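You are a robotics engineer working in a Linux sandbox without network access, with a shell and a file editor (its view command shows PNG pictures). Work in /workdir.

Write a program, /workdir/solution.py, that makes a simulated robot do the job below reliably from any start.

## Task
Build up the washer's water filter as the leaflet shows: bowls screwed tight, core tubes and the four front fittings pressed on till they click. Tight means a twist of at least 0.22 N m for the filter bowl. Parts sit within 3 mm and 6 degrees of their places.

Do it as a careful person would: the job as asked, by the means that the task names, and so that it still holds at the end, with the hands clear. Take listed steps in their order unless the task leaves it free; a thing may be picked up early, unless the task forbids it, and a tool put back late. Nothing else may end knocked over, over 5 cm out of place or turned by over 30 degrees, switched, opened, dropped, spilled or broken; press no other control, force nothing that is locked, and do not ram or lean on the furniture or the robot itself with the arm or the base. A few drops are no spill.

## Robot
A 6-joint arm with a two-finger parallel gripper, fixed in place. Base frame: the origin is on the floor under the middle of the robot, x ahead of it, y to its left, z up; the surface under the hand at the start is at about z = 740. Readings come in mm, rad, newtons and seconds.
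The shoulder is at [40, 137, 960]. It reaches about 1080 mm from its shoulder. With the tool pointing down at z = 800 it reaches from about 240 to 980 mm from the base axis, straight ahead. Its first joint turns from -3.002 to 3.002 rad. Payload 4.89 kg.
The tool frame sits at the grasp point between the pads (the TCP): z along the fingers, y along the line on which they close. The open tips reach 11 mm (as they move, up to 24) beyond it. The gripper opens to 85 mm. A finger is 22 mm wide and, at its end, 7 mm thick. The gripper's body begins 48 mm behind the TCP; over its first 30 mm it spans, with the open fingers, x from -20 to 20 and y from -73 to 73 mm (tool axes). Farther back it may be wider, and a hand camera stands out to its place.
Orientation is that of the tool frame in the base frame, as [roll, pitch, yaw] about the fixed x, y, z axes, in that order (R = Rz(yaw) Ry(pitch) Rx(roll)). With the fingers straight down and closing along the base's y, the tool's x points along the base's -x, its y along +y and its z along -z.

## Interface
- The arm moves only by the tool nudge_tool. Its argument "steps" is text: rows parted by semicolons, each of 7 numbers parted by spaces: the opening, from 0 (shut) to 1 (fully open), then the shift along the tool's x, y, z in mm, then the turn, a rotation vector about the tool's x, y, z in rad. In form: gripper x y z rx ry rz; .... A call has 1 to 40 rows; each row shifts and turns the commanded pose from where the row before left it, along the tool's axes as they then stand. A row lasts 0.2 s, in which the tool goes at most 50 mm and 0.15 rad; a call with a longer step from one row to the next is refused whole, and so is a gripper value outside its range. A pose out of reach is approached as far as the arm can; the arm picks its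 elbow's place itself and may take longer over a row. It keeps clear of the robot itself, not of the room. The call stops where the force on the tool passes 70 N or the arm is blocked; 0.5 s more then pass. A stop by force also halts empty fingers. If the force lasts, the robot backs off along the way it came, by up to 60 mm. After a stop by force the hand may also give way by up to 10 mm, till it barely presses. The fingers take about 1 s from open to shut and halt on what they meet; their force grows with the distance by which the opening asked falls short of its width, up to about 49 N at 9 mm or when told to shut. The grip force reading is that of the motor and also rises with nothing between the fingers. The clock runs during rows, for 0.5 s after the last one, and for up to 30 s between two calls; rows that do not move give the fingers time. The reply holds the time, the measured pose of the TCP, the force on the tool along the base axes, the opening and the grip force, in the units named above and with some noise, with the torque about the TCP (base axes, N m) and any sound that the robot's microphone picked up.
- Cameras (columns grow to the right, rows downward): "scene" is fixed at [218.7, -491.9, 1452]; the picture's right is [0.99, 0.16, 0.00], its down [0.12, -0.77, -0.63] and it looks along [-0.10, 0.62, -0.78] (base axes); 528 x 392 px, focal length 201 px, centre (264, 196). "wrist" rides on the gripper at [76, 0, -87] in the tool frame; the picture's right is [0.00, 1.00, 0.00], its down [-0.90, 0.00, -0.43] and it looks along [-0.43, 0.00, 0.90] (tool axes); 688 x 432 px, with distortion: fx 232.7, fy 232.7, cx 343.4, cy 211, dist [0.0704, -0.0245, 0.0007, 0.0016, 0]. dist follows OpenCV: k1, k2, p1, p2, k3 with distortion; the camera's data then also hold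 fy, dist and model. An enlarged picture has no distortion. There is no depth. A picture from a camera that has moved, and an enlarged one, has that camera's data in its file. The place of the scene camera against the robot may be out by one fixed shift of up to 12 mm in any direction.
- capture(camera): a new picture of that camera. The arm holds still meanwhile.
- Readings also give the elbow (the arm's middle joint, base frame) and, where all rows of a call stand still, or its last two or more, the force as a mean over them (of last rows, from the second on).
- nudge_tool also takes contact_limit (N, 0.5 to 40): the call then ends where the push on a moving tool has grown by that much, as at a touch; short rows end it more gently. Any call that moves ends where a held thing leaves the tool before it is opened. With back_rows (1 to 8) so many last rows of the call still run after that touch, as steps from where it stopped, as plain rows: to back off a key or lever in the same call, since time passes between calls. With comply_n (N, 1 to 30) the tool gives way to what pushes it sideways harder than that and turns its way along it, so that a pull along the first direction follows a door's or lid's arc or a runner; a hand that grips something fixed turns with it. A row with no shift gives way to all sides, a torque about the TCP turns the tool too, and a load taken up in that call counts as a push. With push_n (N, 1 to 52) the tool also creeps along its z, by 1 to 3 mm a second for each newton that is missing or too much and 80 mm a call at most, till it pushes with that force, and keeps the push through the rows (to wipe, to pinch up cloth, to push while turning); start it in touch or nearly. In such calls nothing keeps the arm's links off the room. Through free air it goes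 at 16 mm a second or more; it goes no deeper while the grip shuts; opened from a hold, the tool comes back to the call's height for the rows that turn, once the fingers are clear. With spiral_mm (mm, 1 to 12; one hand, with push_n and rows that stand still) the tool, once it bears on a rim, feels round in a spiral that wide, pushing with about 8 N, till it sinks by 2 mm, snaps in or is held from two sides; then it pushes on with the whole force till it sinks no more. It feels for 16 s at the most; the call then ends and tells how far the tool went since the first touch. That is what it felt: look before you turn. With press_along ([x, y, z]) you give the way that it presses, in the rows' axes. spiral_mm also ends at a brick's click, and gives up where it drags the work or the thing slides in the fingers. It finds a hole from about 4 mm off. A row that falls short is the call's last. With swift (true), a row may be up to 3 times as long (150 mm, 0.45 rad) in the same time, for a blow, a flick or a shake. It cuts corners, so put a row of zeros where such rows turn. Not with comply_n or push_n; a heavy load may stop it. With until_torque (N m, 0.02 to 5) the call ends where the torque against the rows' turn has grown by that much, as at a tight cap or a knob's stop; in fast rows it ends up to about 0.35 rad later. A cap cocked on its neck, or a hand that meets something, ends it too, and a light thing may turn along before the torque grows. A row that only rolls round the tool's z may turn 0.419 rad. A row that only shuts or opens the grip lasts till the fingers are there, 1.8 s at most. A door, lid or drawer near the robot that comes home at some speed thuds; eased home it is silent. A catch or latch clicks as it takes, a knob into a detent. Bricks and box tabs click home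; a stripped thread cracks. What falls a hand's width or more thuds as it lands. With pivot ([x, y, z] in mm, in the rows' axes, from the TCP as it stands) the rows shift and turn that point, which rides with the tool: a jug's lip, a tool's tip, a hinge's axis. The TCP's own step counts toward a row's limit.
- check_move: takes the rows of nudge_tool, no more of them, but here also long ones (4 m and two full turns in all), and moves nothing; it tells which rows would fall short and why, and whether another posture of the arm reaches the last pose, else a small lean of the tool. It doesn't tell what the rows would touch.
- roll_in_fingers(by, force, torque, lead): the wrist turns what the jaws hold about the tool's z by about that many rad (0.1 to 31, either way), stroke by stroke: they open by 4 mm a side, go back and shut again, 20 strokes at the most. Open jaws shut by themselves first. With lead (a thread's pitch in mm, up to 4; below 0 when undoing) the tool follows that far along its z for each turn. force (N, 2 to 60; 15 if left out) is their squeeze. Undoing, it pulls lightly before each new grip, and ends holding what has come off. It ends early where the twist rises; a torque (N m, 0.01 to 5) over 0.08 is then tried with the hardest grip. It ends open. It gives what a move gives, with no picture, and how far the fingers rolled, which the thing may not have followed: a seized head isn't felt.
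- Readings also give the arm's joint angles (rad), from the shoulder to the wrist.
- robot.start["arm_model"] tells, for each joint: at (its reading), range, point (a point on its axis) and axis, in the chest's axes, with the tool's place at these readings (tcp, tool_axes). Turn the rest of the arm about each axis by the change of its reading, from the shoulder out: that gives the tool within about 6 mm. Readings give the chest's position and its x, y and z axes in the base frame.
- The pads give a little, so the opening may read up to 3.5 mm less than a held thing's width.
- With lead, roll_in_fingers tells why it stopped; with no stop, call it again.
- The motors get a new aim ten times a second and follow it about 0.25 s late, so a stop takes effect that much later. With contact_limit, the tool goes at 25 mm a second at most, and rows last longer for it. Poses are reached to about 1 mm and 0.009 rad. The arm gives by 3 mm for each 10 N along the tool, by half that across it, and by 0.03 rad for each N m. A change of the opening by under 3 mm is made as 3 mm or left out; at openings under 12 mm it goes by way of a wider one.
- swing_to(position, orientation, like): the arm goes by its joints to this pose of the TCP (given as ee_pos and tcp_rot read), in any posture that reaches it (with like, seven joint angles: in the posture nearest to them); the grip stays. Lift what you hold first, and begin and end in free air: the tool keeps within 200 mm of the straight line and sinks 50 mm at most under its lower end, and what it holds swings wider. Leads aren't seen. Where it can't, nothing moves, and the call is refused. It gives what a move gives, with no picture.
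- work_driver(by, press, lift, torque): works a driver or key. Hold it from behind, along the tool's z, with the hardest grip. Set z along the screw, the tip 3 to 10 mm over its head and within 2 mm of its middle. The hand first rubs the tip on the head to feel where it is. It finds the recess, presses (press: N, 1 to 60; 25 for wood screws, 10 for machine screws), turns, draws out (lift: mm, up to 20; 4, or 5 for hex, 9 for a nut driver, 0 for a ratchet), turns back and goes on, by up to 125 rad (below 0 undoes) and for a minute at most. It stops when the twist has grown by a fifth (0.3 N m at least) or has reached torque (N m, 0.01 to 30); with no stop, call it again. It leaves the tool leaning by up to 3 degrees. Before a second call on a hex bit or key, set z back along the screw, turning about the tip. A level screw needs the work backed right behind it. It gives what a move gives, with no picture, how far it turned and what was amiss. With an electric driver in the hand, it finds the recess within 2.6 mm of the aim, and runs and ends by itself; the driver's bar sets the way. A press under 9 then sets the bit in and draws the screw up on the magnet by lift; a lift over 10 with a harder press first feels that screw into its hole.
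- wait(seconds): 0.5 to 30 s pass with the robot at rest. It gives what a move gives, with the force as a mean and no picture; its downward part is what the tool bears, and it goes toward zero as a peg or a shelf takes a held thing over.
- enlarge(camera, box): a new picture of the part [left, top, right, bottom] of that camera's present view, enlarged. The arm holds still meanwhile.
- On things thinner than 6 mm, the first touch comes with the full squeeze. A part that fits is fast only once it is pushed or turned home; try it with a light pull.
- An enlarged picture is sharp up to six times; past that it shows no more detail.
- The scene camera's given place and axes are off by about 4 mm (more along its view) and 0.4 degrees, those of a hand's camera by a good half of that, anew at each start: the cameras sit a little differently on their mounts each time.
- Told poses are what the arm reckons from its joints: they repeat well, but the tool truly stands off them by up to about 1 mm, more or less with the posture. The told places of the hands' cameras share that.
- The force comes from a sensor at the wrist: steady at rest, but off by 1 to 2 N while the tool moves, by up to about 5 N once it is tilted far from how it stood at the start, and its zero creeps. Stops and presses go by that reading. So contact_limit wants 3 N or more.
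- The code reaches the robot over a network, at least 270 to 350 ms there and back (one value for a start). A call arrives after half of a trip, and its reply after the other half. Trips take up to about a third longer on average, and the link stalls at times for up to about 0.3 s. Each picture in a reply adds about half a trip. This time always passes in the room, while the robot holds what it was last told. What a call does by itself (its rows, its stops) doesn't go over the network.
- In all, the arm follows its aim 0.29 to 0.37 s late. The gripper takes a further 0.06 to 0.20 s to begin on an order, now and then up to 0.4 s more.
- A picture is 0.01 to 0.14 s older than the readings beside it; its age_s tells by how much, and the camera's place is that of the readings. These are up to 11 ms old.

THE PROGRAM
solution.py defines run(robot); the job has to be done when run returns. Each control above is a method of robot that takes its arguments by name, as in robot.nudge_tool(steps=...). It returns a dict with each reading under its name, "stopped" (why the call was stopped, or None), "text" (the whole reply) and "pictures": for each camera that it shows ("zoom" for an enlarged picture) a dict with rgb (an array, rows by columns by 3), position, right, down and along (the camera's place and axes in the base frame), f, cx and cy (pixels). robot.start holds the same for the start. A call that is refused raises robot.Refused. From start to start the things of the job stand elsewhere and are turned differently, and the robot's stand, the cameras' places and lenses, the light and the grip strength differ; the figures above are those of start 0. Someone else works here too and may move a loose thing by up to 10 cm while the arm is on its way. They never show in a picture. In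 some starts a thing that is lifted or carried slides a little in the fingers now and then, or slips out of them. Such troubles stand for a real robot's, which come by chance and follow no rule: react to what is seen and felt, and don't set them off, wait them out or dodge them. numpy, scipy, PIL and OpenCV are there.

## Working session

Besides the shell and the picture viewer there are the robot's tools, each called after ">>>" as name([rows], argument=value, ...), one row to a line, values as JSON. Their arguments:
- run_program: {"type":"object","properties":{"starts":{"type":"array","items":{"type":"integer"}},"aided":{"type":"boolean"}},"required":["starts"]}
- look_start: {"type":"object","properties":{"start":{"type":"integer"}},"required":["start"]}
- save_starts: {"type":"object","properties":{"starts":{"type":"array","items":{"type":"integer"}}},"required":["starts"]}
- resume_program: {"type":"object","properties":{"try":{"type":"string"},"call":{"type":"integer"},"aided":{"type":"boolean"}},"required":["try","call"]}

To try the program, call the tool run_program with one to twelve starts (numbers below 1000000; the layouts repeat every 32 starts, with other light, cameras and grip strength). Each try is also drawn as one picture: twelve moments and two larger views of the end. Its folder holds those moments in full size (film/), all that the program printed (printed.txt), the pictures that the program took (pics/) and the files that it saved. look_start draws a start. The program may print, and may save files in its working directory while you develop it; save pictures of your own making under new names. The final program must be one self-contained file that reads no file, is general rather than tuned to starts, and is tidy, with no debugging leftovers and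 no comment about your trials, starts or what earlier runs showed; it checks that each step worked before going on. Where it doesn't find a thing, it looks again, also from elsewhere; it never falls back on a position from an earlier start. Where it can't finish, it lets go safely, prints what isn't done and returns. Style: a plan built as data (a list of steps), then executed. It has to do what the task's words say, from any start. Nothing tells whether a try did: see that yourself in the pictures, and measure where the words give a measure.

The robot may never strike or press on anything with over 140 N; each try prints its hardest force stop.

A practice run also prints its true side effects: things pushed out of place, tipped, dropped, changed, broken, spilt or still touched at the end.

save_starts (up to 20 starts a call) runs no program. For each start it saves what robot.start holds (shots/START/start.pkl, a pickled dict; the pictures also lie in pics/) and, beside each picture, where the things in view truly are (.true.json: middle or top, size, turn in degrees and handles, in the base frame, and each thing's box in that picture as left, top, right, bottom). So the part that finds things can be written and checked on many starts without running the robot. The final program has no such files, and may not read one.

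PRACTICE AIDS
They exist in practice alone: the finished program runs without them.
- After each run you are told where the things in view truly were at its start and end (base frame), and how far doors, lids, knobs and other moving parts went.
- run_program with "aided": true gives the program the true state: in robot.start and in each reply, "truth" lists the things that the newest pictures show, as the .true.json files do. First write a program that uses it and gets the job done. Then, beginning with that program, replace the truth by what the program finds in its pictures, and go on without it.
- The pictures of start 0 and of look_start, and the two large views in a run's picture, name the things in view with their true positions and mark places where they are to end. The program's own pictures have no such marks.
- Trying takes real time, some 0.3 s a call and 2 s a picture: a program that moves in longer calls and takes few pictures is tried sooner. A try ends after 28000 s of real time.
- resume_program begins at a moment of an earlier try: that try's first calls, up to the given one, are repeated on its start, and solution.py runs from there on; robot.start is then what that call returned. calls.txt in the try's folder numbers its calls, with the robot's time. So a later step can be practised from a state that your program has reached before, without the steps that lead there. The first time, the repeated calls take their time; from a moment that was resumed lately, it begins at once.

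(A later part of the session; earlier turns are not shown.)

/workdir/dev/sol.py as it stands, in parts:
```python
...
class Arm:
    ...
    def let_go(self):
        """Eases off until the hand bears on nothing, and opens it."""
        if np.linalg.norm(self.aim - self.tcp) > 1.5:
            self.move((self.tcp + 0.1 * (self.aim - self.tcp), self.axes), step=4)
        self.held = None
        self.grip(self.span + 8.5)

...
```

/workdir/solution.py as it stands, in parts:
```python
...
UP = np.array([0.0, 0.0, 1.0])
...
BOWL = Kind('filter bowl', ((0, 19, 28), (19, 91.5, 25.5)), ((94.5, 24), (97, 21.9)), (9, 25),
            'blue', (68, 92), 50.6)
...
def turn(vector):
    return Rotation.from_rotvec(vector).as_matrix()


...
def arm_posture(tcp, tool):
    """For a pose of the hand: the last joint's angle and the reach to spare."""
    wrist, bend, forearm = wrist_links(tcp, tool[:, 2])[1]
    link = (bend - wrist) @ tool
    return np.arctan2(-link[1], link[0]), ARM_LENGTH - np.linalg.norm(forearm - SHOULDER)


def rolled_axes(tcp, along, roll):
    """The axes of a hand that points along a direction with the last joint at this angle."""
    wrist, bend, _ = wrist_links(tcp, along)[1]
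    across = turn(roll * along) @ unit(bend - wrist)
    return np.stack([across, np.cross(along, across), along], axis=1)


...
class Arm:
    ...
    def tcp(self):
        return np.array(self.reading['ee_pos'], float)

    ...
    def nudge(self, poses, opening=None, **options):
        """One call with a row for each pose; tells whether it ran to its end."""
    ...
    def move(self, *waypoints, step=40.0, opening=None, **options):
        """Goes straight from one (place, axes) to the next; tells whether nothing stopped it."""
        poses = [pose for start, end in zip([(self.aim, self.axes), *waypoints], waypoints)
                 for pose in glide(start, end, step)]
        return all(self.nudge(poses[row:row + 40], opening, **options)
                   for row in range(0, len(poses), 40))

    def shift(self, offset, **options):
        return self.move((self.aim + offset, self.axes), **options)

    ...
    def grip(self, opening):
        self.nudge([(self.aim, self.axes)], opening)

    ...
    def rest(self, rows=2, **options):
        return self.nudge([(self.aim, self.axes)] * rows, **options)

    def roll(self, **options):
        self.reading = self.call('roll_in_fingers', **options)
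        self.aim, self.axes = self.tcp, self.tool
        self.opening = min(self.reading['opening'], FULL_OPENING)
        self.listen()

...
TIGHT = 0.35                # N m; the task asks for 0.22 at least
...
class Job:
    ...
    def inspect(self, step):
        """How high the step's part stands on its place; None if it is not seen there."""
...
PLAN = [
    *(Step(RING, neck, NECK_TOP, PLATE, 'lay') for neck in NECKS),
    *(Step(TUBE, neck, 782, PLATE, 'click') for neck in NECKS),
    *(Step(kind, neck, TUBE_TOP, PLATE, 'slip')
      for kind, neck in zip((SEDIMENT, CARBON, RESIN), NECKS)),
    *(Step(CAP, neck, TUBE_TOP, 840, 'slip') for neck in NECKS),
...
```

```bash
cd /workdir; cat src/b_vision.py; cat dev/h_log.py; cat /tmp/t_roll.py; cat dev/resume.py; cat dev/build.sh
```

```text
# ---------------------------------------------------------------------- seeing

WHITE = 220.0
GLARE = 250.0           # from here on, an overexposed pixel no longer tells its colour


class Camera:
    """The wrist camera: its place on the hand, as told and as corrected, and its white."""

    def __init__(self, start):
        picture = start['pictures']['wrist']
        self.f, self.centre = picture['f'], np.array([picture['cx'], picture['cy']])
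        self.size = np.array(picture['rgb'].shape[1::-1])
        self.offset = (np.array(picture['position']) - start['ee_pos']) @ self.told(picture)
        self.mount = measured_axes(start).T @ self.told(picture)
        self.correction = np.zeros(6)
        self.gain = np.ones(3, np.float32)

    @staticmethod
    def told(picture):
        return np.array([picture['right'], picture['down'], picture['along']]).T

    def box(self, tcp, tool, points):
        """The part of the camera's view that holds these points."""
        local = (points - tcp) @ tool @ self.mount - self.offset
        pixels = self.centre + self.f * local[:, :2] / local[:, 2:].clip(20)
        low, high = pixels.min(0).clip(0, self.size), pixels.max(0).clip(0, self.size)
        size = self.size * np.clip(((high - low) / self.size).max(), 0.2, 1)
        corner = ((low + high - size) / 2).clip(0, self.size - size)
        return [int(round(edge)) for edge in (*corner, *(corner + size))]


def measured_axes(reading):
    return Rotation.from_euler('xyz', reading['tcp_rot']).as_matrix()


class View:
    """An enlarged wrist picture with the pose and the opening of the hand that took it."""

    def __init__(self, camera, picture, reading):
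        self.camera = camera
        self.image = cv2.GaussianBlur(picture['rgb'].astype(np.float32), (0, 0), 1.0)
        self.size = np.array(self.image.shape[1::-1])
        self.f, self.centre = picture['f'], np.array([picture['cx'], picture['cy']]) - 0.5
        self.told = camera.told(picture)
        self.tcp, self.tool = np.array(reading['ee_pos']), self.told @ camera.mount.T
        self.opening = reading['opening']

    def pose(self, correction=None):
        correction = self.camera.correction if correction is None else correction
        return (self.tcp + self.told @ (self.camera.offset + correction[:3]),
                self.told @ turn(correction[3:]))

    @property
    def eye(self):
        return self.pose()[0]

    def project(self, points, correction=None):
        eye, axes = self.pose(correction)
        local = (points - eye) @ axes
        return self.centre + self.f * local[..., :2] / local[..., 2:].clip(1)

    def scale(self, points):
        """Pixels per mm at these points."""
        eye, axes = self.pose()
        return self.f / ((points - eye) @ axes[:, 2]).clip(1)

    def sample(self, pixels):
        grid = pixels.reshape(len(pixels), -1, 2).astype(np.float32)
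        colours = cv2.remap(self.image, grid, None, cv2.INTER_LINEAR,
                            borderMode=cv2.BORDER_REPLICATE)
        gain = self.camera.gain
        return np.minimum(colours.reshape(*pixels.shape[:-1], 3) * gain, GLARE * gain.min())

    def sees(self, points, cylinders=()):
        """Which of the points lie in the picture with neither hand nor cylinder before them."""
        pixels = self.project(points)
        seen = ((pixels > 2) & (pixels < self.size - 3)).all(1)
        start, ray = (self.eye - self.tcp) @ self.tool, (points[seen] - self.eye) @ self.tool
        ray[abs(ray) < 1e-6] = 1e-6
        hidden = hidden_by_cylinders(self.eye, points[seen], cylinders)
        for low, high in hand_boxes(self.opening)[:7]:
            first, last = (low - start) / ray, (high - start) / ray
            hidden |= np.minimum(first, last).max(1) < np.maximum(first, last).min(1).clip(None, 1)
        seen[seen] = ~hidden
        return seen

    def from_above(self, grid, height):
        """The picture laid onto a level grid of places, and where it shows that grid."""
        points = np.dstack([grid, np.full(grid.shape[:2], height)])
        coarse = points[::4, ::4]
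        seen = self.sees(coarse.reshape(-1, 3)).reshape(coarse.shape[:2])
        seen = seen.repeat(4, 0).repeat(4, 1)[:len(points), :points.shape[1]]
        return self.sample(self.project(points)), seen


def level_grid(centre, half, step):
    offsets = np.arange(-half, half + step / 2, step)
    return np.dstack(np.meshgrid(centre[0] + offsets, centre[1] + offsets))


def blueness(colours):
    return colours[..., 2] - colours[..., 0]


def match_edges(view, points, tangents, window, signed):
    """Looks up to window mm across each model edge for the picture's edge.

    Gives the pixels found, the normals there, how far off each lay in mm, and a weight.
    A signed edge has blue on its left, seen from above."""
    pixels, scale = view.project(points), view.scale(points)
    along = unit(view.project(points + 0.1 * tangents) - pixels + 1e-9)
    normals = np.stack([along[:, 1], -along[:, 0]], axis=1)
    reach = max(window * np.median(scale), 1.5)
    steps = np.arange(-np.ceil(2 * reach) - 3, np.ceil(2 * reach) + 4) / 2
    profile = view.sample(pixels[:, None] + steps[None, :, None] * normals[:, None])
    change, steps = profile[:, 4:] - profile[:, :-4], steps[2:-2]
    strength = blueness(change) if signed else np.linalg.norm(change, axis=2)
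    before, middle, after = strength[:, :-2], strength[:, 1:-1], strength[:, 2:]
    merit = middle * (middle >= before) * (middle > after) / (1 + (steps[1:-1] / reach) ** 2)
    best = np.arange(len(points)), merit.argmax(1)
    bend = np.minimum(before[best] - 2 * middle[best] + after[best], -1e-6)
    shift = steps[1:-1][best[1]] + (0.25 * (before[best] - after[best]) / bend).clip(-0.5, 0.5)
    weight = merit[best].clip(0) ** 2 / (merit[best] ** 2 + 6.0 ** 2)
    return pixels + shift[:, None] * normals, normals, shift / scale, weight


def align(views, model, guess, spread, windows):
    """Fits a model's parameters so that its edges lie on the pictures' edges.

    spread says how far each parameter may be off. Gives the parameters and, for each
    view, the share of the visible edges that the picture bears out."""
    guess, spread = np.array(guess, float), np.array(spread, float)
    values = guess.copy()
    for window in windows:
        matches = []
        for view in views:
            local, tangents = model.edges(values, view)
            if len(local) >= 8:
                points = model.place(values, local)
                tangents = model.place(values, local + tangents) - points
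                found, normals, _, weight = match_edges(view, points, tangents, window,
                                                        model.signed)
                matches.append((view, local, found, normals / view.scale(points)[:, None], weight))
        if not matches:
            break

        def misfit(trial):
            return np.concatenate([((model.project(trial, view, local) - found) * normals).sum(1)
                                   for view, local, found, normals, _ in matches])

        weights = np.concatenate([match[-1] for match in matches])
        errors = misfit(values)
        slopes = np.stack([(misfit(values + 1e-3 * step) - errors) / 1e-3
                           for step in np.diag(spread)], axis=1)
        move = np.zeros(len(values))
        for tolerance in np.array([1, 0.5, 0.3, 0.2, 0.2]) * window:
            trust = weights / (1 + ((errors + slopes @ move) / tolerance) ** 2) / window ** 2
            move = -np.linalg.solve(slopes.T @ (trust[:, None] * slopes) + np.eye(len(move)),
                                    slopes.T @ (trust * errors) + (values - guess) / spread)
        values = values + move * spread
        model.adopt(values)
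    return values, np.array([support(view, model, values) for view in views])


def support(view, model, values):
    """The share of a model's visible edges that the picture shows; nan if few are in view."""
    local, tangents = model.edges(values, view)
    if len(local) < 20:
        return np.nan
    points = model.place(values, local)
    tangents = model.place(values, local + tangents) - points
    _, _, off, weight = match_edges(view, points, tangents, 1.5, model.signed)
    return np.mean(weight / (1 + (off / np.maximum(0.6, 1 / view.scale(points))) ** 4))


class Model:
    """Edges in a frame of their own, which the parameters place in the room."""
    signed = False

    def __init__(self, others=()):
        self.others = list(others)

    def project(self, values, view, local):
        return view.project(self.place(values, local))

    def adopt(self, values):
        pass


class HeadModel(Model):
    """The head's painted rings and the far edges of plate and nuts; parameters x, y, yaw."""
    signed = True

    def place(self, values, local):
        return on_pose(values, local)

    def edges(self, values, view):
        spokes = circle(72)
        lines = [((x, y, PLATE) + radius * spokes, way * np.cross(UP, spokes))
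                 for x, y in NECKS for radius, way in zip(PAINT_RADII, (1, -1))]
        eye = seen_from(values, view.eye)
        for outward in circle(4):
            along = np.cross(UP, outward)
            distance, length = abs(outward[:2]) @ PLATE_HALF, abs(along[:2]) @ PLATE_HALF
            if eye @ outward < distance - 10:
                steps = np.arange(5 - length, length - 4, 5)[:, None]
                lines.append((distance * outward + PLATE_EDGE * UP + steps * along,
                              np.tile(along, (len(steps), 1))))
        for pin in PINS:
            for outward in circle(6):
                side, along = (*pin, NUT_TOP) + NUT_FLAT * outward, np.cross(outward, UP)
                if (eye - side) @ outward < 0:
                    steps = np.arange(-3, 4, 2)[:, None]
                    lines.append((side + steps * along, np.tile(along, (len(steps), 1))))
        local, tangents = (np.concatenate(column) for column in zip(*lines))
        hiding = [(*cylinder[:4], cylinder[4] + 2)
                  for cylinder in head_cylinders(values) + self.others]
        seen = view.sees(on_pose(values, local), hiding)
        return local[seen], tangents[seen]


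class MountModel(HeadModel):
    """The head's pose, followed by the six corrections of the camera's mount."""

    def __init__(self, camera):
        super().__init__()
        self.camera = camera

    def project(self, values, view, local):
        return view.project(self.place(values, local), values[3:])

    def adopt(self, values):
        self.camera.correction = values[3:]


def head_cylinders(pose):
    necks = [(on_pose(pose, (x, y, 0)), np.eye(3), PLATE, NECK_TOP, NECK_RADIUS) for x, y in NECKS]
    return necks + [(on_pose(pose, (x, y, 0)), np.eye(3), PLATE, PIN_TOP, 6) for x, y in PINS]


def match_shape(image, grid, shape, half, yaws):
    """Where and how turned a shape fits a level picture best; gives that pose and a score.

    shape tells, for places in its own frame, which should be bright and which dark."""
    near = level_grid((0, 0), half, grid[0, 1, 0] - grid[0, 0, 0])
    best = (None, -1.0)
    for yaw in yaws:
        bright, dark = shape(near @ turn(yaw * UP)[:2, :2])
        kernel = bright / bright.sum() - dark / dark.sum()
        scores = cv2.filter2D(image.astype(np.float32), -1, kernel, borderType=cv2.BORDER_CONSTANT)
        cell = np.unravel_index(scores.argmax(), scores.shape)
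        if scores[cell] > best[1]:
            best = (np.array([*grid[cell], yaw]), scores[cell])
    return best


def spot_head(view):
    """Searches a view for the blue plate with its three rings; gives its pose and a score."""
    def shape(local):
        outside = (abs(local) - PLATE_HALF).max(2)
        off_neck = np.min([np.linalg.norm(local - neck, axis=2) for neck in NECKS], axis=0)
        return ((outside < 0) & (off_neck > PAINT_RADII[1]),
                ((outside > 0) & (outside < 15)) | (abs(off_neck - 27) < 8))

    grid = level_grid(view.eye + 150 * view.pose()[1][:, 2], 540, 3)
    colours, seen = view.from_above(grid, PLATE)
    blue = (blueness(colours) / (colours.sum(2) + 30) * 25 - 2).clip(-1, 1) * seen
    return match_shape(blue / 2, grid, shape, 168, np.radians(np.arange(0, 360, 4)))


class PartModel(Model):
    """A part's rims and outline; parameters: its shift along and lean about a frame's axes."""

    def __init__(self, part, others=(), frame=np.eye(3), pivot=0.0):
        super().__init__(others)
        self.part, self.frame, self.pivot = part, frame, pivot

    def placed(self, values):
        axes = turn(self.frame[:, :2] @ values[3:5]) @ self.part.axes
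        sway = self.pivot * (self.part.axes[:, 2] - axes[:, 2])
        return Part(self.part.kind, self.part.foot + self.frame @ values[:3] + sway, axes)

    def place(self, values, local):
        part = self.placed(values)
        return part.foot + local @ part.axes.T

    def edges(self, values, view):
        part = self.placed(values)
        eye = (view.eye - part.foot) @ part.axes
        lines = []
        for low, high, radius in part.kind.body:
            lines += [rim_line(low, radius), rim_line(high, radius)]
            heights = np.arange(low + 1.5, high - 1, 2.5)[:, None]
            apart = np.arccos(min(radius / np.hypot(*eye[:2]), 1))
            if np.hypot(*eye[:2]) > 0.15 * eye[2] + radius:
                lines += [(radius * heading(angle) + heights * UP, 0 * heights + UP)
                          for angle in np.arctan2(eye[1], eye[0]) + np.array([apart, -apart])]
        local, tangents = (np.concatenate(column) for column in zip(*lines))
        facing = ~hidden_by_cylinders(view.eye, self.place(values, local), part.cylinders)
        lines = [(local[facing], tangents[facing])]
        lines += [rim_line(*mark) for mark in part.kind.marks if eye[2] > part.kind.height]
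        local, tangents = (np.concatenate(column) for column in zip(*lines))
        seen = view.sees(self.place(values, local), self.others)
        return local[seen], tangents[seen]


def rim_line(height, radius):
    spokes = circle(int(2.5 * radius) + 8)
    return height * UP + radius * spokes, np.cross(UP, spokes)


# ---- development logging
import pickle, traceback
_L=open('log.txt','w'); _N=[0]; _T=[[]]; _V=[]
def _log(*a): _L.write(' '.join(map(str,a))+'\n'); _L.flush()
np.set_printoptions(precision=2,suppress=True,linewidth=200)
class _R:
    def __init__(s,r): s.r=r; s.start=r.start; s.Refused=r.Refused; s.t=0
    def __getattr__(s,k):
        def f(**kw):
            import sys
            who=[]; fr=sys._getframe(1)
            while fr and len(who)<3:
                if fr.f_code.co_name not in('call','nudge','move','go','shift','<genexpr>','look','<listcomp>') : who.append(fr.f_code.co_name)
                fr=fr.f_back
            r=getattr(s.r,k)(**kw); _N[0]+=1
            if r.get('truth'): _T[0]=r['truth']
            if k=='enlarge': _log(f'#{_N[0]} look',who[0]); return r
            s.t=r['t']
            ex=[l for l in r['text'].split('\n') if l.split(':')[0] not in ('t','ee_pos','tcp_rot','ft_force','wrist_torque','opening','grasp_force','joint angles','elbow','chest position','chest axes',"joints allow a turn about the tool's z of") and not l.startswith('mean')]
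            ex=' | '.join(ex).replace("the force on the tool changed by as much as was asked; the commanded pose now lies on the row's line, as far along as the tool got",'TOUCH')
            _log(f"#{_N[0]} {r['t']:.0f}s",'<'.join(who),r['ee_pos'],'F',r['ft_force'],'o',r['opening'],ex[:330])
            return r
        return f
def _true(kind,foot):
    c=[t for t in _T[0] if t['name']==kind.name]
    if not c: return ''
    t=min(c,key=lambda t:np.linalg.norm(np.array([*t['centre'][:2],t['foot_top_z'][0]])-foot))
    return f"true-est {np.array([*t['centre'][:2],t['foot_top_z'][0]])-foot} tilt {t['tilt']}"
_fit=fit_part
def fit_part(views,part,others,spread,windows,**k):
    import sys
    p,sh=_fit(views,part,others,spread,windows,**k); who=sys._getframe(1).f_code.co_name
    if who in('refit_held','inspect'): who='~'+who
    if who not in('find_standing','fit_freely') and not(who=='check_neighbours' and not sh<.4): _log('     fit',who,part.kind.name,p.foot,'moved',p.foot-part.foot,f'lean {np.degrees(p.lean):.1f} share {sh:.2f} col {colour_match(views,p):.2f}',_true(part.kind,p.foot) if sh>.4 else '')
    return p,sh
_align=align
def align(views,model,guess,spread,windows):
    v,sh=_align(views,model,guess,spread,windows)
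    if isinstance(model,HeadModel): _log('     head',v[:2],f'{np.degrees(v[2]):.2f}',v[3:],sh)
    return v,sh
_find=find_standing
def find_standing(views,wanted,*a):
    F=_find(views,wanted,*a); _log('     found',len(F),'of',len(wanted),[(p.kind.name[:8],*p.foot.round().tolist()) for p in F]); return F
_strays=find_strays
def find_strays(views,groups,*a):
    F=_strays(views,groups,*a); kind=next((g[0].kind for g in groups if g),RING); _log('     strays',kind.name,[(round(float(m),2),*p.middle.round().tolist(),round(np.degrees(p.lean))) for m,p in F[:4]],_truec(kind,F[0][1].middle) if F else ''); return F
def _truec(kind,c):
    L=[t for t in _T[0] if t['name']==kind.name]
    if not L: return ''
    t=min(L,key=lambda t:np.linalg.norm(t['centre']-c)); return f"true-est {t['centre']-c} tilt {t['tilt']}"
_cg=choose_grip
def choose_grip(part,ways,scene):
    import sys
    g=_cg(part,ways,scene)
    if g is None: _log('     grasp none',part.kind.name,ways.__name__); return g
    a=part.axes[:,2]@g.tool
    if sys._getframe(1).f_code.co_name=='hover': _log('     grasp',part.kind.name,ways.__name__,f'w {g.width:.0f} part lean {np.degrees(part.lean):.0f} tilt {np.degrees(np.arctan2(-a[0],-a[2])):.0f} hand lean {np.degrees(np.arccos(min(1,-g.tool[2,2]))):.0f} roll {arm_posture(g.tcp,g.tool)[0]:.1f} room {clearance(scene.obstacles(part),g.tcp,g.tool,g.opening):.1f}')
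    return g
_look=Arm.look
def look(s,points=None):
    v=_look(s,points); _V.append((_N[0],v.tcp,v.opening,s.camera.correction,s.camera.gain)); return v
Arm.look=look
_co=Job.carry_out
def carry_out(s,step):
    _log('=====',step,'call',_N[0]); ok=_co(s,step); _log('     done',ok,_true(step.kind,s.scene.in_place(step).foot))
    pickle.dump((s.scene.head,_V),open('views.pkl','wb')); return ok
Job.carry_out=carry_out
_print=print
def print(*a): _print(f'#{_N[0]}',*[x if 'Trace' in x else x[:130] for x in a]); _log('!!!',*a)
_run=run
def run(robot):
    try: _run(_R(robot))
    except Exception: print(traceback.format_exc()[-900:])
_S={}; _J=[None]
def _snap():
    j=_J[0]
    if j is None or j.scene.head is None: return
    p=lambda q:(q.kind.name,q.foot.tolist(),q.axes.tolist())
    _S[_N[0]]=dict(cam={k:np.array(v).tolist() for k,v in vars(j.arm.camera).items()},head=j.scene.head.tolist(),mounted=[PLAN.index(s) for s in j.scene.mounted],loose=[p(q) for q in j.scene.loose],held=j.arm.held and p(j.arm.held),bare=[] if j.scene.bare is None else j.scene.bare,opening=j.arm.opening,span=j.arm.span,extra={'fixtures':list(j.scene.fixtures),'leaflet':j.scene.leaflet,'rim':j.scene.rim})
_ji=Job.__init__
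def _jinit(s,*a): _ji(s,*a); _J[0]=s
Job.__init__=_jinit
_ga=_R.__getattr__
def _ga2(s,k):
    _snap(); return _ga(s,k)
_R.__getattr__=_ga2
_run2=run
def run(robot):
    _run2(robot); pickle.dump(_S,open('states.pkl','wb'))
import re,glob,numpy as np
R=[]
for f in sorted(glob.glob('/workdir/runs/03[3-8]*/log.txt')):
    L=open(f).read().split('\n'); yaw=None; i=0; step=''
    while i<len(L):
        l=L[i]
        if l.startswith('====='): step=l[6:28]
        m=re.match(r'\s+head \[.*?\] (\S+) \[.*?\] \[(\S+?)\s*\]',l)
        if m and m[2]!='nan' and float(m[2])>.5: yaw=float(m[1])
        if 'fingers rolled' in l:
            rolls=[]
            while 'fingers rolled' in L[i]: rolls.append(re.search(r'rolled: (\S+) \| strokes: (\d+)',L[i]).groups()); i+=1
            for k in L[i:]:
                m=re.match(r'\s+head \[.*?\] (\S+) \[.*?\] \[(\S+?)\s*\]',k)
                if m and m[2]!='nan' and float(m[2])>.5: break
            R.append((f.split('/')[3],step,round((float(m[1])-yaw+180)%360-180,1),round(sum(float(a) for a,b in rolls),2),[f'{float(a):.1f}/{b}' for a,b in rolls]))
        i+=1
d=np.array([r[2] for r in R]); print(len(R),np.percentile(d,[0,2,5,10,25,50,75,100]))
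t=np.array([r[3] for r in R]); print(np.percentile(t,[0,5,25,50,75,95,100]))
for r in sorted(R,key=lambda r:r[2])[:16]: print(r)
print([ (r[3],r[4]) for r in R if abs(r[2])<.3][:14])
"""resume.py run call body.py : solution.py = sources + log + state + body (defines test(job))"""
import sys,pickle,os,subprocess,base64,zlib,numpy as np
sys.path.insert(0,'/workdir/dev')
run,call,body=sys.argv[1],int(sys.argv[2]),sys.argv[3]
subprocess.run(['/workdir/dev/build.sh','dev/h_log.py'])
import sol
d=f'/workdir/runs/{run}/'
if os.path.exists(d+'states.pkl'):
    S=pickle.load(open(d+'states.pkl','rb')); st=S[call]
else:
    s=int(run.split('start')[1]); start=pickle.load(open(f'/workdir/shots/{s}/start.pkl','rb'))
    cam=sol.Camera(start); head,V=pickle.load(open(d+'views.pkl','rb')); cam.correction,cam.gain=V[-1][3],V[-1][4]
    for l in open(d+'log.txt'):
        if l[0]=='#' and int(l[1:].split()[0])>call: break
        if l.startswith('     head'):
            w=l.replace('[',' ').replace(']',' ').split(); head=np.array([float(w[1]),float(w[2]),np.radians(float(w[3]))])
    st=dict(cam={k:np.array(v).tolist() for k,v in vars(cam).items()},head=head.tolist(),mounted=[],loose=[],held=None,bare=[],opening=None,extra={})
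blob=base64.b64encode(zlib.compress(pickle.dumps(st))).decode()
open('/workdir/solution.py','a').write(f'''
import base64,zlib
_ST=pickle.loads(zlib.decompress(base64.b64decode("{blob}")))
def _cam(s,start):
    for k,v in _ST['cam'].items(): setattr(s,k,np.array(v))
    s.gain=s.gain.astype(np.float32)
Camera.__init__=_cam
def run(robot):
    _N[0]={call}; r=_R(robot); job=Job(r,PLAN); K={{s.kind.name:s.kind for s in PLAN}}
    p=lambda q:Part(K[q[0]],np.array(q[1]),np.array(q[2]))
    sc=job.scene; sc.head=np.array(_ST['head']); sc.mounted=[PLAN[i] for i in _ST['mounted']]; sc.loose=[p(q) for q in _ST['loose']]
    sc.bare=np.array(_ST['bare']).reshape(-1,2); job.arm.held=_ST['held'] and p(_ST['held']); vars(sc).update(_ST['extra'])
    if _ST['opening'] is not None: job.arm.opening=_ST['opening']
    job.arm.span=_ST.get('span',0)
    try: test(job)
    except Exception: print(traceback.format_exc()[-900:])
    pickle.dump(_S,open('states.pkl','wb'))
'''+open(body).read())
#!/bin/bash
# build.sh [extra files]: sol.py = sources; solution.py = sources + extras
cd /workdir; cat src/*.py > dev/sol.py; cat src/*.py "$@" > solution.py
```

```bash
cd /workdir; python /tmp/t_roll.py; ls runs | tail -30; grep -n "fingers rolled" runs/038_start26/log.txt | cut -c1-420
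```

```text
100 [-13.3    -6.818  -3.01   -2.11   -0.6    -0.2     0.1     3.4  ]
[ 0.     12.7325 18.69   18.81   18.9    19.0105 19.5   ]
('038_start26', 'filter bowl at +0 mm a', -13.3, 18.78, ['17.3/6', '1.5/3'])
('038_start26', 'filter bowl at +85 mm ', -7.7, 18.83, ['18.8/8'])
('038_start16', 'filter bowl at -85 mm ', -6.8, 18.99, ['19.0/8'])
('034_start14', 'filter bowl at -85 mm ', -4.1, 18.95, ['17.1/6', '1.9/3'])
('034_start14', 'filter bowl at +0 mm a', -3.2, 18.87, ['18.9/8'])
('033_start28', 'filter bowl at +0 mm a', -3.0, 18.88, ['17.5/6', '1.4/3'])
('036_start1007', 'filter bowl at +0 mm a', -2.7, 18.68, ['17.3/6', '1.4/3'])
('038_start12', 'filter bowl at +0 mm a', -2.4, 18.97, ['16.8/6', '2.2/3'])
('037_start16', 'filter bowl at -85 mm ', -2.3, 18.68, ['17.3/6', '1.4/3'])
('038_start16', 'filter bowl at +0 mm a', -2.2, 18.82, ['18.8/8'])
('036_start1010', 'filter bowl at +0 mm a', -2.1, 18.83, ['16.9/6', '1.9/3'])
('033_start10', 'filter bowl at +0 mm a', -2.0, 18.94, ['17.1/6', '1.8/3'])
('036_start1007', 'filter bowl at -85 mm ', -1.9, 18.73, ['18.7/8'])
('036_start1000', 'filter bowl at +0 mm a', -1.7, 18.8, ['16.9/6', '1.9/3'])
('036_start1011', 'filter bowl at +0 mm a', -1.7, 18.69, ['17.6/7', '1.1/3'])
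('033_start9', 'filter bowl at +85 mm ', -1.3, 18.75, ['16.9/6', '1.8/3'])
[(19.09, ['17.3/7', '1.8/3']), (18.64, ['16.8/6', '1.9/3']), (19.02, ['19.0/8']), (18.83, ['16.9/6', '1.9/3']), (18.83, ['18.7/7', '0.2/2']), (18.99, ['18.9/7', '0.1/2']), (18.99, ['18.9/7', '0.1/2']), (19.27, ['17.8/7', '1.5/3']), (18.64, ['18.0/7', '0.7/2']), (18.83, ['17.5/7', '1.4/3']), (19.5, ['17.3/7', '2.2/3']), (18.85, ['17.5/7', '1.4/3']), (18.83, ['18.7/7', '0.2/2']), (18.85, ['18.9/7', '0.0/2'])]
034_start2
034_start5
035_start11
035_start2
035_start23
035_start30
035_start5
035_start7
036_start1000
036_start1001
036_start1002
036_start1003
036_start1004
036_start1005
036_start1006
036_start1007
036_start1008
036_start1009
036_start1010
036_start1011
037_start16
037_start2
037_start30
037_start7
038_start12
038_start16
038_start21
038_start26
038_start3
038_start7
688:#429 826s roll<screw<fasten [617.0, 316.2, 864.9] F [-0.4, -0.3, 0.2] o 74.5 fingers rolled: 17.279 | strokes: 6
689:#430 853s roll<screw<fasten [616.7, 316.0, 864.9] F [-0.6, 0.0, 0.4] o 74.9 fingers rolled: 1.414 | strokes: 3 | stopped: the twist at the wrist rose to the torque asked for
955:#620 1361s roll<screw<fasten [670.6, 383.1, 862.5] F [-0.4, -0.7, -0.2] o 73.5 fingers rolled: 17.279 | strokes: 6
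956:#621 1388s roll<screw<fasten [669.5, 382.7, 862.7] F [-0.2, -0.1, 0.1] o 73.5 fingers rolled: 1.501 | strokes: 3 | stopped: the twist at the wrist rose to the torque asked for
1020:#672 1497s roll<screw<fasten [669.8, 382.0, 863.9] F [-0.1, -0.7, -0.5] o 74.9 fingers rolled: 0.0 | strokes: 2 | stopped: the twist at the wrist rose to the torque asked for
1081:#711 1654s roll<screw<fasten [735.5, 433.1, 860.3] F [0.3, -0.2, -0.7] o 73.1 fingers rolled: 18.832 | strokes: 8 | stopped: the twist at the wrist rose to the torque asked for
```

```bash
cd /workdir; sed -n '935,975p;1005,1025p;1070,1095p' runs/038_start26/log.txt | cut -c1-240; ls runs/038_start26; sed -n '600,625p' runs/038_start26/calls.txt | cut -c1-200
```

```text
     fit refit_loose filter bowl [679.94 147.1  740.01] moved [-0.01 -0.06  0.01] lean 0.0 share 0.77 col 0.37 true-est [ 0.06 -0.1  -0.01] tilt 0
#608 1275s close_on<take<fetch [680.6, 147.0, 828.9] F [-0.2, 0.2, 1.0] o 61.2 
#609 1278s grip<clasp<close_on [680.2, 147.2, 829.2] F [-0.1, -0.7, 4.2] o 50.4 
#610 1279s take<fetch<advance [680.0, 147.0, 853.7] F [-0.1, 0.3, -0.6] o 50.4 
#611 1286s travel<bring<bring [669.7, 383.4, 974.9] F [-0.5, 0.3, 0.2] o 50.4 
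#612 look refit_held
     fit ~refit_held filter bowl [670.81 382.55 888.93] moved [-0.04  0.12  3.21] lean 0.8 share 0.71 col 0.62 true-est [-0.81  0.45 -0.93] tilt 1
     fit ~refit_held filter bowl [670.9  382.42 882.11] moved [0.01 0.01 1.4 ] lean 0.8 share 0.50 col 0.61 true-est [-0.9   0.58  5.89] tilt 1
     fit ~refit_held filter bowl [670.88 382.37 876.96] moved [-0.04 -0.03  1.25] lean 0.8 share 0.47 col 0.56 true-est [-0.88  0.63 11.04] tilt 1
     fit ~refit_held filter bowl [671.01 382.4  869.97] moved [ 0.07  0.02 -0.74] lean 0.8 share 0.39 col 0.37 
     fit ~refit_held filter bowl [670.99 382.37 864.72] moved [ 0.01  0.   -1.  ] lean 0.8 share 0.34 col 0.25 
#613 look track_head
     head [692.36 364.57] 51.11 [] [0.9]
     head [692.36 364.57] 51.11 [] [0.9]
#614 1289s centre<line_up<bring [669.0, 382.3, 943.9] F [-0.3, 0.3, -0.3] o 50.4 
#615 1290s centre<line_up<bring [669.7, 383.1, 943.4] F [-0.2, 0.0, -0.5] o 50.4 
#616 1293s lower<slide_on<bring [670.0, 383.1, 936.4] F [0.2, 0.0, -0.3] o 50.4 
#617 1297s lower<slide_on<bring [669.8, 383.3, 875.2] F [0.5, -0.9, -0.3] o 50.4 
#618 1299s lower<slide_on<bring [669.7, 382.7, 869.1] F [-1.8, -1.2, 0.4] o 50.4 stopped in row 7: TOUCH
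#619 1301s grip<let_go<fasten [669.7, 382.7, 869.1] F [-0.2, 0.0, 0.5] o 58.8 
#620 1361s roll<screw<fasten [670.6, 383.1, 862.5] F [-0.4, -0.7, -0.2] o 73.5 fingers rolled: 17.279 | strokes: 6
#621 1388s roll<screw<fasten [669.5, 382.7, 862.7] F [-0.2, -0.1, 0.1] o 73.5 fingers rolled: 1.501 | strokes: 3 | stopped: the twist at the wrist rose to the torque asked for
#622 1389s fasten<advance<carry_out [669.4, 382.8, 902.1] F [0.1, -0.5, 0.0] o 73.5 
#623 1396s travel<inspect<carry_out [670.1, 382.9, 922.0] F [0.6, -0.6, 0.1] o 73.5 
#624 look track_head
     head [691.78 364.48] 51.41 [] [0.2]
     head [691.02 363.55] 48.96 [] [0.22]
!!! filter bowl at +0 mm along the head: the head is not where it was
#625 1399s stand_off<recover<carry_out [669.9, 383.2, 942.3] F [-1.0, -0.1, -0.4] o 73.5 
#626 1403s travel<stand_off<recover [691.8, 365.3, 1001.5] F [0.0, -1.0, -0.2] o 85.0 
#627 look track_head
     head [691.53 364.13] 50.44 [] [0.17]
     head [691.18 363.75] 49.41 [] [0.17]
#628 look recover
#629 look track_head
     head [686.92 359.89] 37.81 [] [0.9]
     head [686.92 359.89] 37.81 [] [0.9]
#630 1410s travel<inspect<recover [669.3, 382.2, 921.7] F [-0.3, -1.0, 0.3] o 85.0 
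#631 look track_head
     head [687.05 359.75] 37.78 [] [0.92]
     head [687.05 359.75] 37.78 [] [0.92]
#658 look survey
#659 1451s travel<survey<recover [769.4, 467.5, 990.2] F [0.2, 0.9, -0.3] o 85.0 
#660 look survey
#661 1454s travel<survey<recover [854.1, 300.9, 990.5] F [0.0, 0.8, 0.3] o 85.0 
#662 look survey
#663 1457s travel<survey<recover [900.3, 120.6, 990.5] F [-0.6, 0.7, -0.1] o 85.0 
#664 1458s travel<survey<recover [901.9, 119.2, 990.0] F [-0.4, 0.7, 0.0] o 85.0 
#665 look survey
#666 1461s travel<survey<recover [908.6, -67.1, 989.1] F [0.5, 1.0, -0.3] o 85.0 
#667 look survey
     found 5 of 5 [('shut-off', 887.0, 216.0, 745.0), ('outlet h', 986.0, 117.0, 745.0), ('inlet ho', 820.0, 149.0, 745.0), ('filter b', 1071.0, 181.0, 745.0), ('pressure', 877.0, 46.0, 745.0)]
#668 1475s travel<take_hold<advance [668.8, 381.0, 902.3] F [0.1, -0.6, 0.2] o 60.5 
#669 1479s lower<take_hold<advance [669.0, 381.1, 863.6] F [0.3, -0.6, 0.4] o 60.5 
#670 1481s grip<clasp<take_hold [670.0, 381.7, 863.9] F [4.1, 4.8, -0.4] o 50.4 
#671 1483s grip<let_go<fasten [669.9, 381.7, 863.7] F [-0.4, -0.5, -0.5] o 59.1 
#672 1497s roll<screw<fasten [669.8, 382.0, 863.9] F [-0.1, -0.7, -0.5] o 74.9 fingers rolled: 0.0 | strokes: 2 | stopped: the twist at the wrist rose to the torque asked for
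#673 1499s fasten<advance<carry_out [669.7, 381.9, 903.2] F [0.0, 0.4, -0.8] o 74.9 
#674 1501s travel<inspect<carry_out [669.6, 382.0, 921.4] F [-0.7, -0.2, -0.3] o 74.9 
#675 look track_head
     head [686.94 359.9 ] 37.84 [] [0.91]
     head [686.94 359.9 ] 37.84 [] [0.91]
     fit ~refit_held filter bowl [737.4  434.03 871.29] moved [-0.14 -0.01  0.49] lean 0.0 share 0.37 col 0.25 
     fit ~refit_held filter bowl [737.53 433.95 864.17] moved [-0.01 -0.09 -1.63] lean 0.0 share 0.35 col 0.19 
#704 look track_head
     head [686.87 359.67] 37.84 [] [0.92]
     head [686.87 359.67] 37.84 [] [0.92]
#705 1562s centre<line_up<bring [736.8, 434.9, 946.3] F [0.0, -0.8, -0.7] o 50.4 
#706 1563s centre<line_up<bring [736.1, 434.2, 946.3] F [0.0, -0.7, -1.1] o 50.4 
#707 1565s lower<slide_on<bring [736.1, 434.1, 938.6] F [0.3, -0.9, 0.3] o 50.4 
#708 1569s lower<slide_on<bring [736.3, 434.4, 877.7] F [0.0, -0.9, -1.0] o 50.4 
#709 1573s lower<slide_on<bring [736.6, 434.1, 865.6] F [0.5, -0.3, -1.7] o 50.4 stopped in row 13: TOUCH
#710 1574s grip<let_go<fasten [736.6, 434.1, 866.5] F [-0.7, -1.4, -0.2] o 58.8 
#711 1654s roll<screw<fasten [735.5, 433.1, 860.3] F [0.3, -0.2, -0.7] o 73.1 fingers rolled: 18.832 | strokes: 8 | stopped: the twist at the wrist rose to the torque asked for
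#712 1656s fasten<advance<carry_out [735.4, 432.6, 899.6] F [0.0, -1.3, -0.3] o 73.1 
#713 1661s travel<inspect<carry_out [736.9, 433.7, 921.4] F [-0.4, -0.9, -0.3] o 73.1 
#714 look track_head
     head [686.26 358.63] 37.36 [] [0.25]
     head [677.35 365.65] 30.10 [] [0.91]
#715 look inspect
     fit ~inspect filter bowl [736.84 432.46 774.75] moved [-0.01 -0.04  0.75] lean 0.0 share 0.68 col 0.61 true-est [ 0.16 -0.46 -0.75] tilt 0
     fit ~inspect filter bowl [736.85 432.4  776.96] moved [-0.   -0.1  -5.04] lean 0.0 share 0.50 col 0.60 true-est [ 0.15 -0.4  -2.96] tilt 0
     fit ~inspect filter bowl [736.79 432.45 791.88] moved [-0.06 -0.04  1.88] lean 0.0 share 0.41 col 0.49 true-est [  0.21  -0.45 -17.88] tilt 0
     done True true-est [ 0.15 -0.5   0.  ] tilt 0
===== pressure gauge at -34 mm along the head call 715
     grasp pressure gauge grips_on w 41 part lean 0 tilt -0 hand lean 0 roll -0.0 room 15.0
#716 1668s travel<hover<take [876.9, 45.8, 850.1] F [-0.1, -0.6, 0.7] o 51.1 
#717 look hover
calls.txt
film
film.png
log.txt
pics
printed.txt
solution.py
states.pkl
views.pkl
600 1242.5 s enlarge
601 1264.7 s nudge_tool
602 1265.0 s enlarge
603 1268.4 s nudge_tool
604 1268.7 s enlarge
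605 1270.1 s nudge_tool
606 1273.6 s nudge_tool
607 1273.9 s enlarge
608 1275.2 s nudge_tool
609 1277.6 s nudge_tool
610 1279.3 s nudge_tool
611 1285.6 s nudge_tool
612 1285.9 s enlarge
613 1286.4 s enlarge
614 1289.2 s nudge_tool
615 1290.4 s nudge_tool
616 1292.7 s nudge_tool
617 1296.8 s nudge_tool
618 1299.1 s nudge_tool
619 1300.6 s nudge_tool
620 1361.1 s roll_in_fingers
621 1387.5 s roll_in_fingers
622 1389.4 s nudge_tool
623 1396.2 s nudge_tool
624 1396.5 s enlarge
625 1398.6 s nudge_tool
```

```bash
cd /workdir; cat > /tmp/b1.py <<'EOF'
def test(job):
    arm=job.arm; step=[s for s in PLAN if s.kind is BOWL][1]
    job.scene.mounted.append(step)
    def tq(tag): print(tag, arm.reading['wrist_torque'], arm.reading['ft_force'], arm.reading['opening'], round(arm_posture(arm.tcp,arm.tool)[0],2), arm.tcp[2])
    arm.roll(by=17.3, force=25, torque=TIGHT, lead=3); tq('rolled'); print(arm.reading['text'][-300:].replace('\n',' | ')[-120:])
    arm.grip(59)
    r=arm_posture(arm.tcp,arm.tool)[0]
    goal=rolled_axes(arm.aim,arm.axes[:,2],-1.5)
    arm.move((arm.aim,goal)); tq('back')
    arm.grip(0); arm.rest(); tq('shut')
    for i in range(26):
        arm.nudge([(arm.aim-0.048*UP,arm.axes@turn([0,0,0.1]))]); arm.rest(); tq(i)
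        if abs(arm.reading['wrist_torque'][2])>0.6: break
    arm.grip(60); arm.shift(40*UP,step=8)
    job.inspect(step); print(str(job.scene.head[:2]),str(np.degrees(job.scene.head[2])))
_print2=_print
def print(*a): _print2(*a)
EOF
python dev/resume.py 038_start26 619 /tmp/b1.py; tail -22 solution.py | head -5
```

```text
    if _ST['opening'] is not None: job.arm.opening=_ST['opening']
    job.arm.span=_ST.get('span',0)
    try: test(job)
    except Exception: print(traceback.format_exc()[-900:])
    pickle.dump(_S,open('states.pkl','wb'))
```

>>> resume_program(try="038_start26", call=619)

```text
start 26: the program ran to its end; ended at 1425 s after 44 calls; force stops 0; side effects: none; picture: runs/039_start26/film.png
truly, at the start (base frame, mm): filter head middle [692.0, 364.0, 763.0], turned 51.0 degrees; seal ring middle [374.0, 587.0, 755.0], turned -45.0 degrees; sediment cartridge middle [651.0, 622.0, 780.0], turned -45.0 degrees; seal ring middle [435.0, 527.0, 755.0], turned -45.0 degrees; carbon cartridge middle [530.0, 742.0, 780.0], turned -45.0 degrees; cartridge cap middle [537.0, 629.0, 752.0], turned -45.0 degrees; seal ring middle [495.0, 467.0, 755.0], turned -45.0 degrees; resin cartridge middle [590.0, 682.0, 780.0], turned -45.0 degrees; cartridge cap middle [598.0, 569.0, 752.0], turned -45.0 degrees; core tube middle [428.0, 640.0, 784.0], turned -45.0 degrees; filter bowl middle [951.0, 301.0, 793.0], turned -45.0 degrees; core tube middle [488.0, 580.0, 784.0], turned -45.0 degrees; filter bowl middle [1011.0, 240.0, 793.0], turned -45.0 degrees; core tube middle [548.0, 520.0, 784.0], turned -45.0 degrees; filter bowl middle [1071.0, 180.0, 793.0], turned -45.0 degrees; inlet hose tail middle [820.0, 148.0, 767.0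], turned -45.0 degrees
truly, at the end (base frame, mm): filter head middle [692.0, 365.0, 763.0], turned 51.0 degrees; seal ring middle [724.0, 448.0, 772.0], turned 45.0 degrees; sediment cartridge middle [616.0, 316.0, 805.0], turned 54.0 degrees; cartridge cap middle [724.0, 448.0, 847.0], turned 48.0 degrees; seal ring middle [670.0, 381.0, 772.0], turned 55.0 degrees; carbon cartridge middle [670.0, 382.0, 805.0], turned 48.0 degrees; cartridge cap middle [671.0, 382.0, 847.0], turned 54.0 degrees; seal ring middle [617.0, 316.0, 772.0], turned 57.0 degrees; resin cartridge middle [723.0, 449.0, 805.0], turned 54.0 degrees; cartridge cap middle [617.0, 316.0, 847.0], turned 60.0 degrees; filter bowl middle [617.0, 316.0, 822.0], turned 78.0 degrees; filter bowl middle [670.0, 382.0, 822.0], turned 89.0 degrees; filter bowl middle [1071.0, 180.0, 793.0], turned -45.0 degrees; inlet hose tail middle [820.0, 148.0, 767.0], turned -45.0 degrees; outlet hose tail middle [986.0, 117.0, 767.0], turned -45.0 degrees; pressure gauge middle [878.0, 46.0, 761.0], turned 115.0 degrees
rolled [0.16, -0.05, 0.03] [-0.4, -0.7, -0.2] 73.5 2.63 862.7
0.2, 0.1, 959.8] | chest axes: [[1.0, 0.0, 0.0], [0.0, 1.0, 0.0], [0.0, 0.0, 1.0]] | fingers rolled: 17.279 | strokes: 6
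back [0.18, -0.03, 0.01] [-0.2, -0.7, 0.3] 58.8 -1.5 863.1
shut [0.12, 0.26, 0.0] [-3.2, -0.3, 3.5] 50.0 -1.5 863.4
0 [0.11, 0.08, 0.04] [-3.5, 0.2, 3.3] 50.0 -1.4 863.3
1 [0.2, -0.24, 0.05] [-3.5, 0.6, 1.9] 50.0 -1.3 863.3
2 [0.04, 0.18, 0.06] [-3.1, 0.7, 2.8] 50.0 -1.2 863.2
3 [0.23, 0.22, 0.0] [0.0, -1.1, 3.6] 50.0 -1.1 863.2
4 [0.37, 0.16, -0.03] [0.8, -0.8, 2.5] 50.0 -1.01 863.2
5 [0.47, 0.44, 0.01] [0.6, -0.3, 2.6] 50.0 -0.9 863.1
6 [0.25, 0.0, -0.01] [1.9, -1.7, 1.8] 50.0 -0.8 863.1
7 [0.39, 0.26, -0.01] [3.8, -1.7, 0.0] 50.0 -0.7 862.9
8 [-0.49, -0.64, 0.08] [2.0, 0.0, 0.6] 50.0 -0.6 862.8
9 [-0.74, -0.86, 0.07] [-0.8, 1.1, -0.2] 50.0 -0.5 862.7
10 [0.65, 0.35, 0.07] [-4.3, -0.4, 2.8] 50.0 -0.4 862.6
11 [0.83, 0.67, -0.02] [-0.4, -2.8, 1.7] 50.0 -0.31 862.5
12 [1.26, 0.66, 0.01] [-2.3, -3.2, 2.3] 50.0 -0.2 862.5
13 [1.1, 0.69, -0.02] [-0.7, -3.5, 2.2] 50.0 -0.1 862.4
14 [-0.56, -0.47, 0.06] [0.4, 0.5, 0.0] 50.0 -0.0 862.3
15 [-0.06, 0.31, -0.12] [-0.5, -1.1, 1.4] 50.0 0.1 862.3
16 [0.89, -0.4, 0.94] [1.0, 0.1, -0.9] 50.0 0.19 862.0
[691.93 364.77] 50.998111511380394
```

```bash
cd /workdir; cat > /tmp/b2.py <<'EOF'
def test(job):
    arm=job.arm; step=[s for s in PLAN if s.kind is BOWL][1]
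    job.scene.mounted.append(step)
    for _ in range(4):
        arm.roll(by=24, force=FORCE, torque=TIGHT, lead=3); print(arm.reading['t'],arm.reading['text'][arm.reading['text'].index('fingers rolled'):].replace('\n',' | '))
        if 'torque asked' in arm.reading['text']: break
    arm.shift(40*UP,step=8)
_print2=_print
def print(*a): _print2(*a)
FORCE=8
EOF
python dev/resume.py 038_start26 619 /tmp/b2.py
```

```text
(no output)
```

>>> resume_program(try="038_start26", call=619)

```text
start 26: the program ran to its end; ended at 1381 s after 2 calls; force stops 0; side effects: none; picture: runs/040_start26/film.png
truly, at the start (base frame, mm): filter head middle [692.0, 364.0, 763.0], turned 51.0 degrees; seal ring middle [374.0, 587.0, 755.0], turned -45.0 degrees; sediment cartridge middle [651.0, 622.0, 780.0], turned -45.0 degrees; seal ring middle [435.0, 527.0, 755.0], turned -45.0 degrees; carbon cartridge middle [530.0, 742.0, 780.0], turned -45.0 degrees; cartridge cap middle [537.0, 629.0, 752.0], turned -45.0 degrees; seal ring middle [495.0, 467.0, 755.0], turned -45.0 degrees; resin cartridge middle [590.0, 682.0, 780.0], turned -45.0 degrees; cartridge cap middle [598.0, 569.0, 752.0], turned -45.0 degrees; core tube middle [428.0, 640.0, 784.0], turned -45.0 degrees; filter bowl middle [951.0, 301.0, 793.0], turned -45.0 degrees; core tube middle [488.0, 580.0, 784.0], turned -45.0 degrees; filter bowl middle [1011.0, 240.0, 793.0], turned -45.0 degrees; core tube middle [548.0, 520.0, 784.0], turned -45.0 degrees; filter bowl middle [1071.0, 180.0, 793.0], turned -45.0 degrees; inlet hose tail middle [820.0, 148.0, 767.0], turned -45.0 degrees
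truly, at the end (base frame, mm): filter head middle [687.0, 360.0, 763.0], turned 37.0 degrees; seal ring middle [739.0, 433.0, 772.0], turned 31.0 degrees; sediment cartridge middle [602.0, 331.0, 805.0], turned 40.0 degrees; cartridge cap middle [739.0, 433.0, 847.0], turned 34.0 degrees; seal ring middle [670.0, 382.0, 772.0], turned 41.0 degrees; carbon cartridge middle [670.0, 382.0, 805.0], turned 34.0 degrees; cartridge cap middle [671.0, 382.0, 847.0], turned 40.0 degrees; resin cartridge middle [739.0, 433.0, 805.0], turned 40.0 degrees; cartridge cap middle [603.0, 332.0, 847.0], turned 46.0 degrees; filter bowl middle [603.0, 331.0, 822.0], turned 64.0 degrees; filter bowl middle [671.0, 382.0, 822.0], turned 74.0 degrees; filter bowl middle [1071.0, 180.0, 793.0], turned -45.0 degrees; inlet hose tail middle [820.0, 148.0, 767.0], turned -45.0 degrees; outlet hose tail middle [986.0, 117.0, 767.0], turned -45.0 degrees; pressure gauge middle [878.0, 46.0, 761.0], turned 115.0 degrees; shut-off wheel middle [887.0, 216.0, 759.0], turned -45.0 degrees
1379.2 fingers rolled: 19.111 | strokes: 8 | stopped: the twist at the wrist rose to the torque asked for
```

```bash
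cd /workdir; cat > /tmp/b3.py <<'EOF'
def test(job):
    arm=job.arm; step=[s for s in PLAN if s.kind is BOWL][1]
    job.scene.mounted.append(step)
    def tq(tag): print(tag, arm.reading['t'], arm.reading['wrist_torque'], arm.reading['ft_force'], arm.reading['opening'], round(arm_posture(arm.tcp,arm.tool)[0],3), round(arm_posture(arm.aim,arm.axes)[0],3), arm.tcp, arm.reading['stopped'])
    arm.roll(by=17, force=25, torque=TIGHT, lead=3); tq('rolled')
    arm.move((arm.aim,rolled_axes(arm.aim,-UP,-1.5)),opening=60); tq('back')
    arm.grip(0); tq('shut')
    for i in range(3):
        ok=arm.nudge([(arm.aim-a*3/2/np.pi*UP,arm.axes@turn(a*UP)) for a in 0.025*np.arange(1,41)],until_torque=0.3); tq(i)
        if not ok: break
    print(' | '.join(l for l in arm.reading['text'].split('\n') if len(l)>60 or 'stop' in l)[-500:])
    arm.rest(); tq('rest')
    arm.rest(); tq('rest')
    ok=arm.nudge([(arm.aim,arm.axes@turn(a*UP)) for a in 0.01*np.arange(1,41)],until_torque=0.3); tq('again')
    arm.rest(); tq('rest')
    arm.let_go(); tq('open')
    arm.shift(40*UP,step=8); tq('up')
_print2=_print
def print(*a): _print2(*a)
EOF
python dev/resume.py 038_start26 619 /tmp/b3.py
```

```text
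(no output)
```

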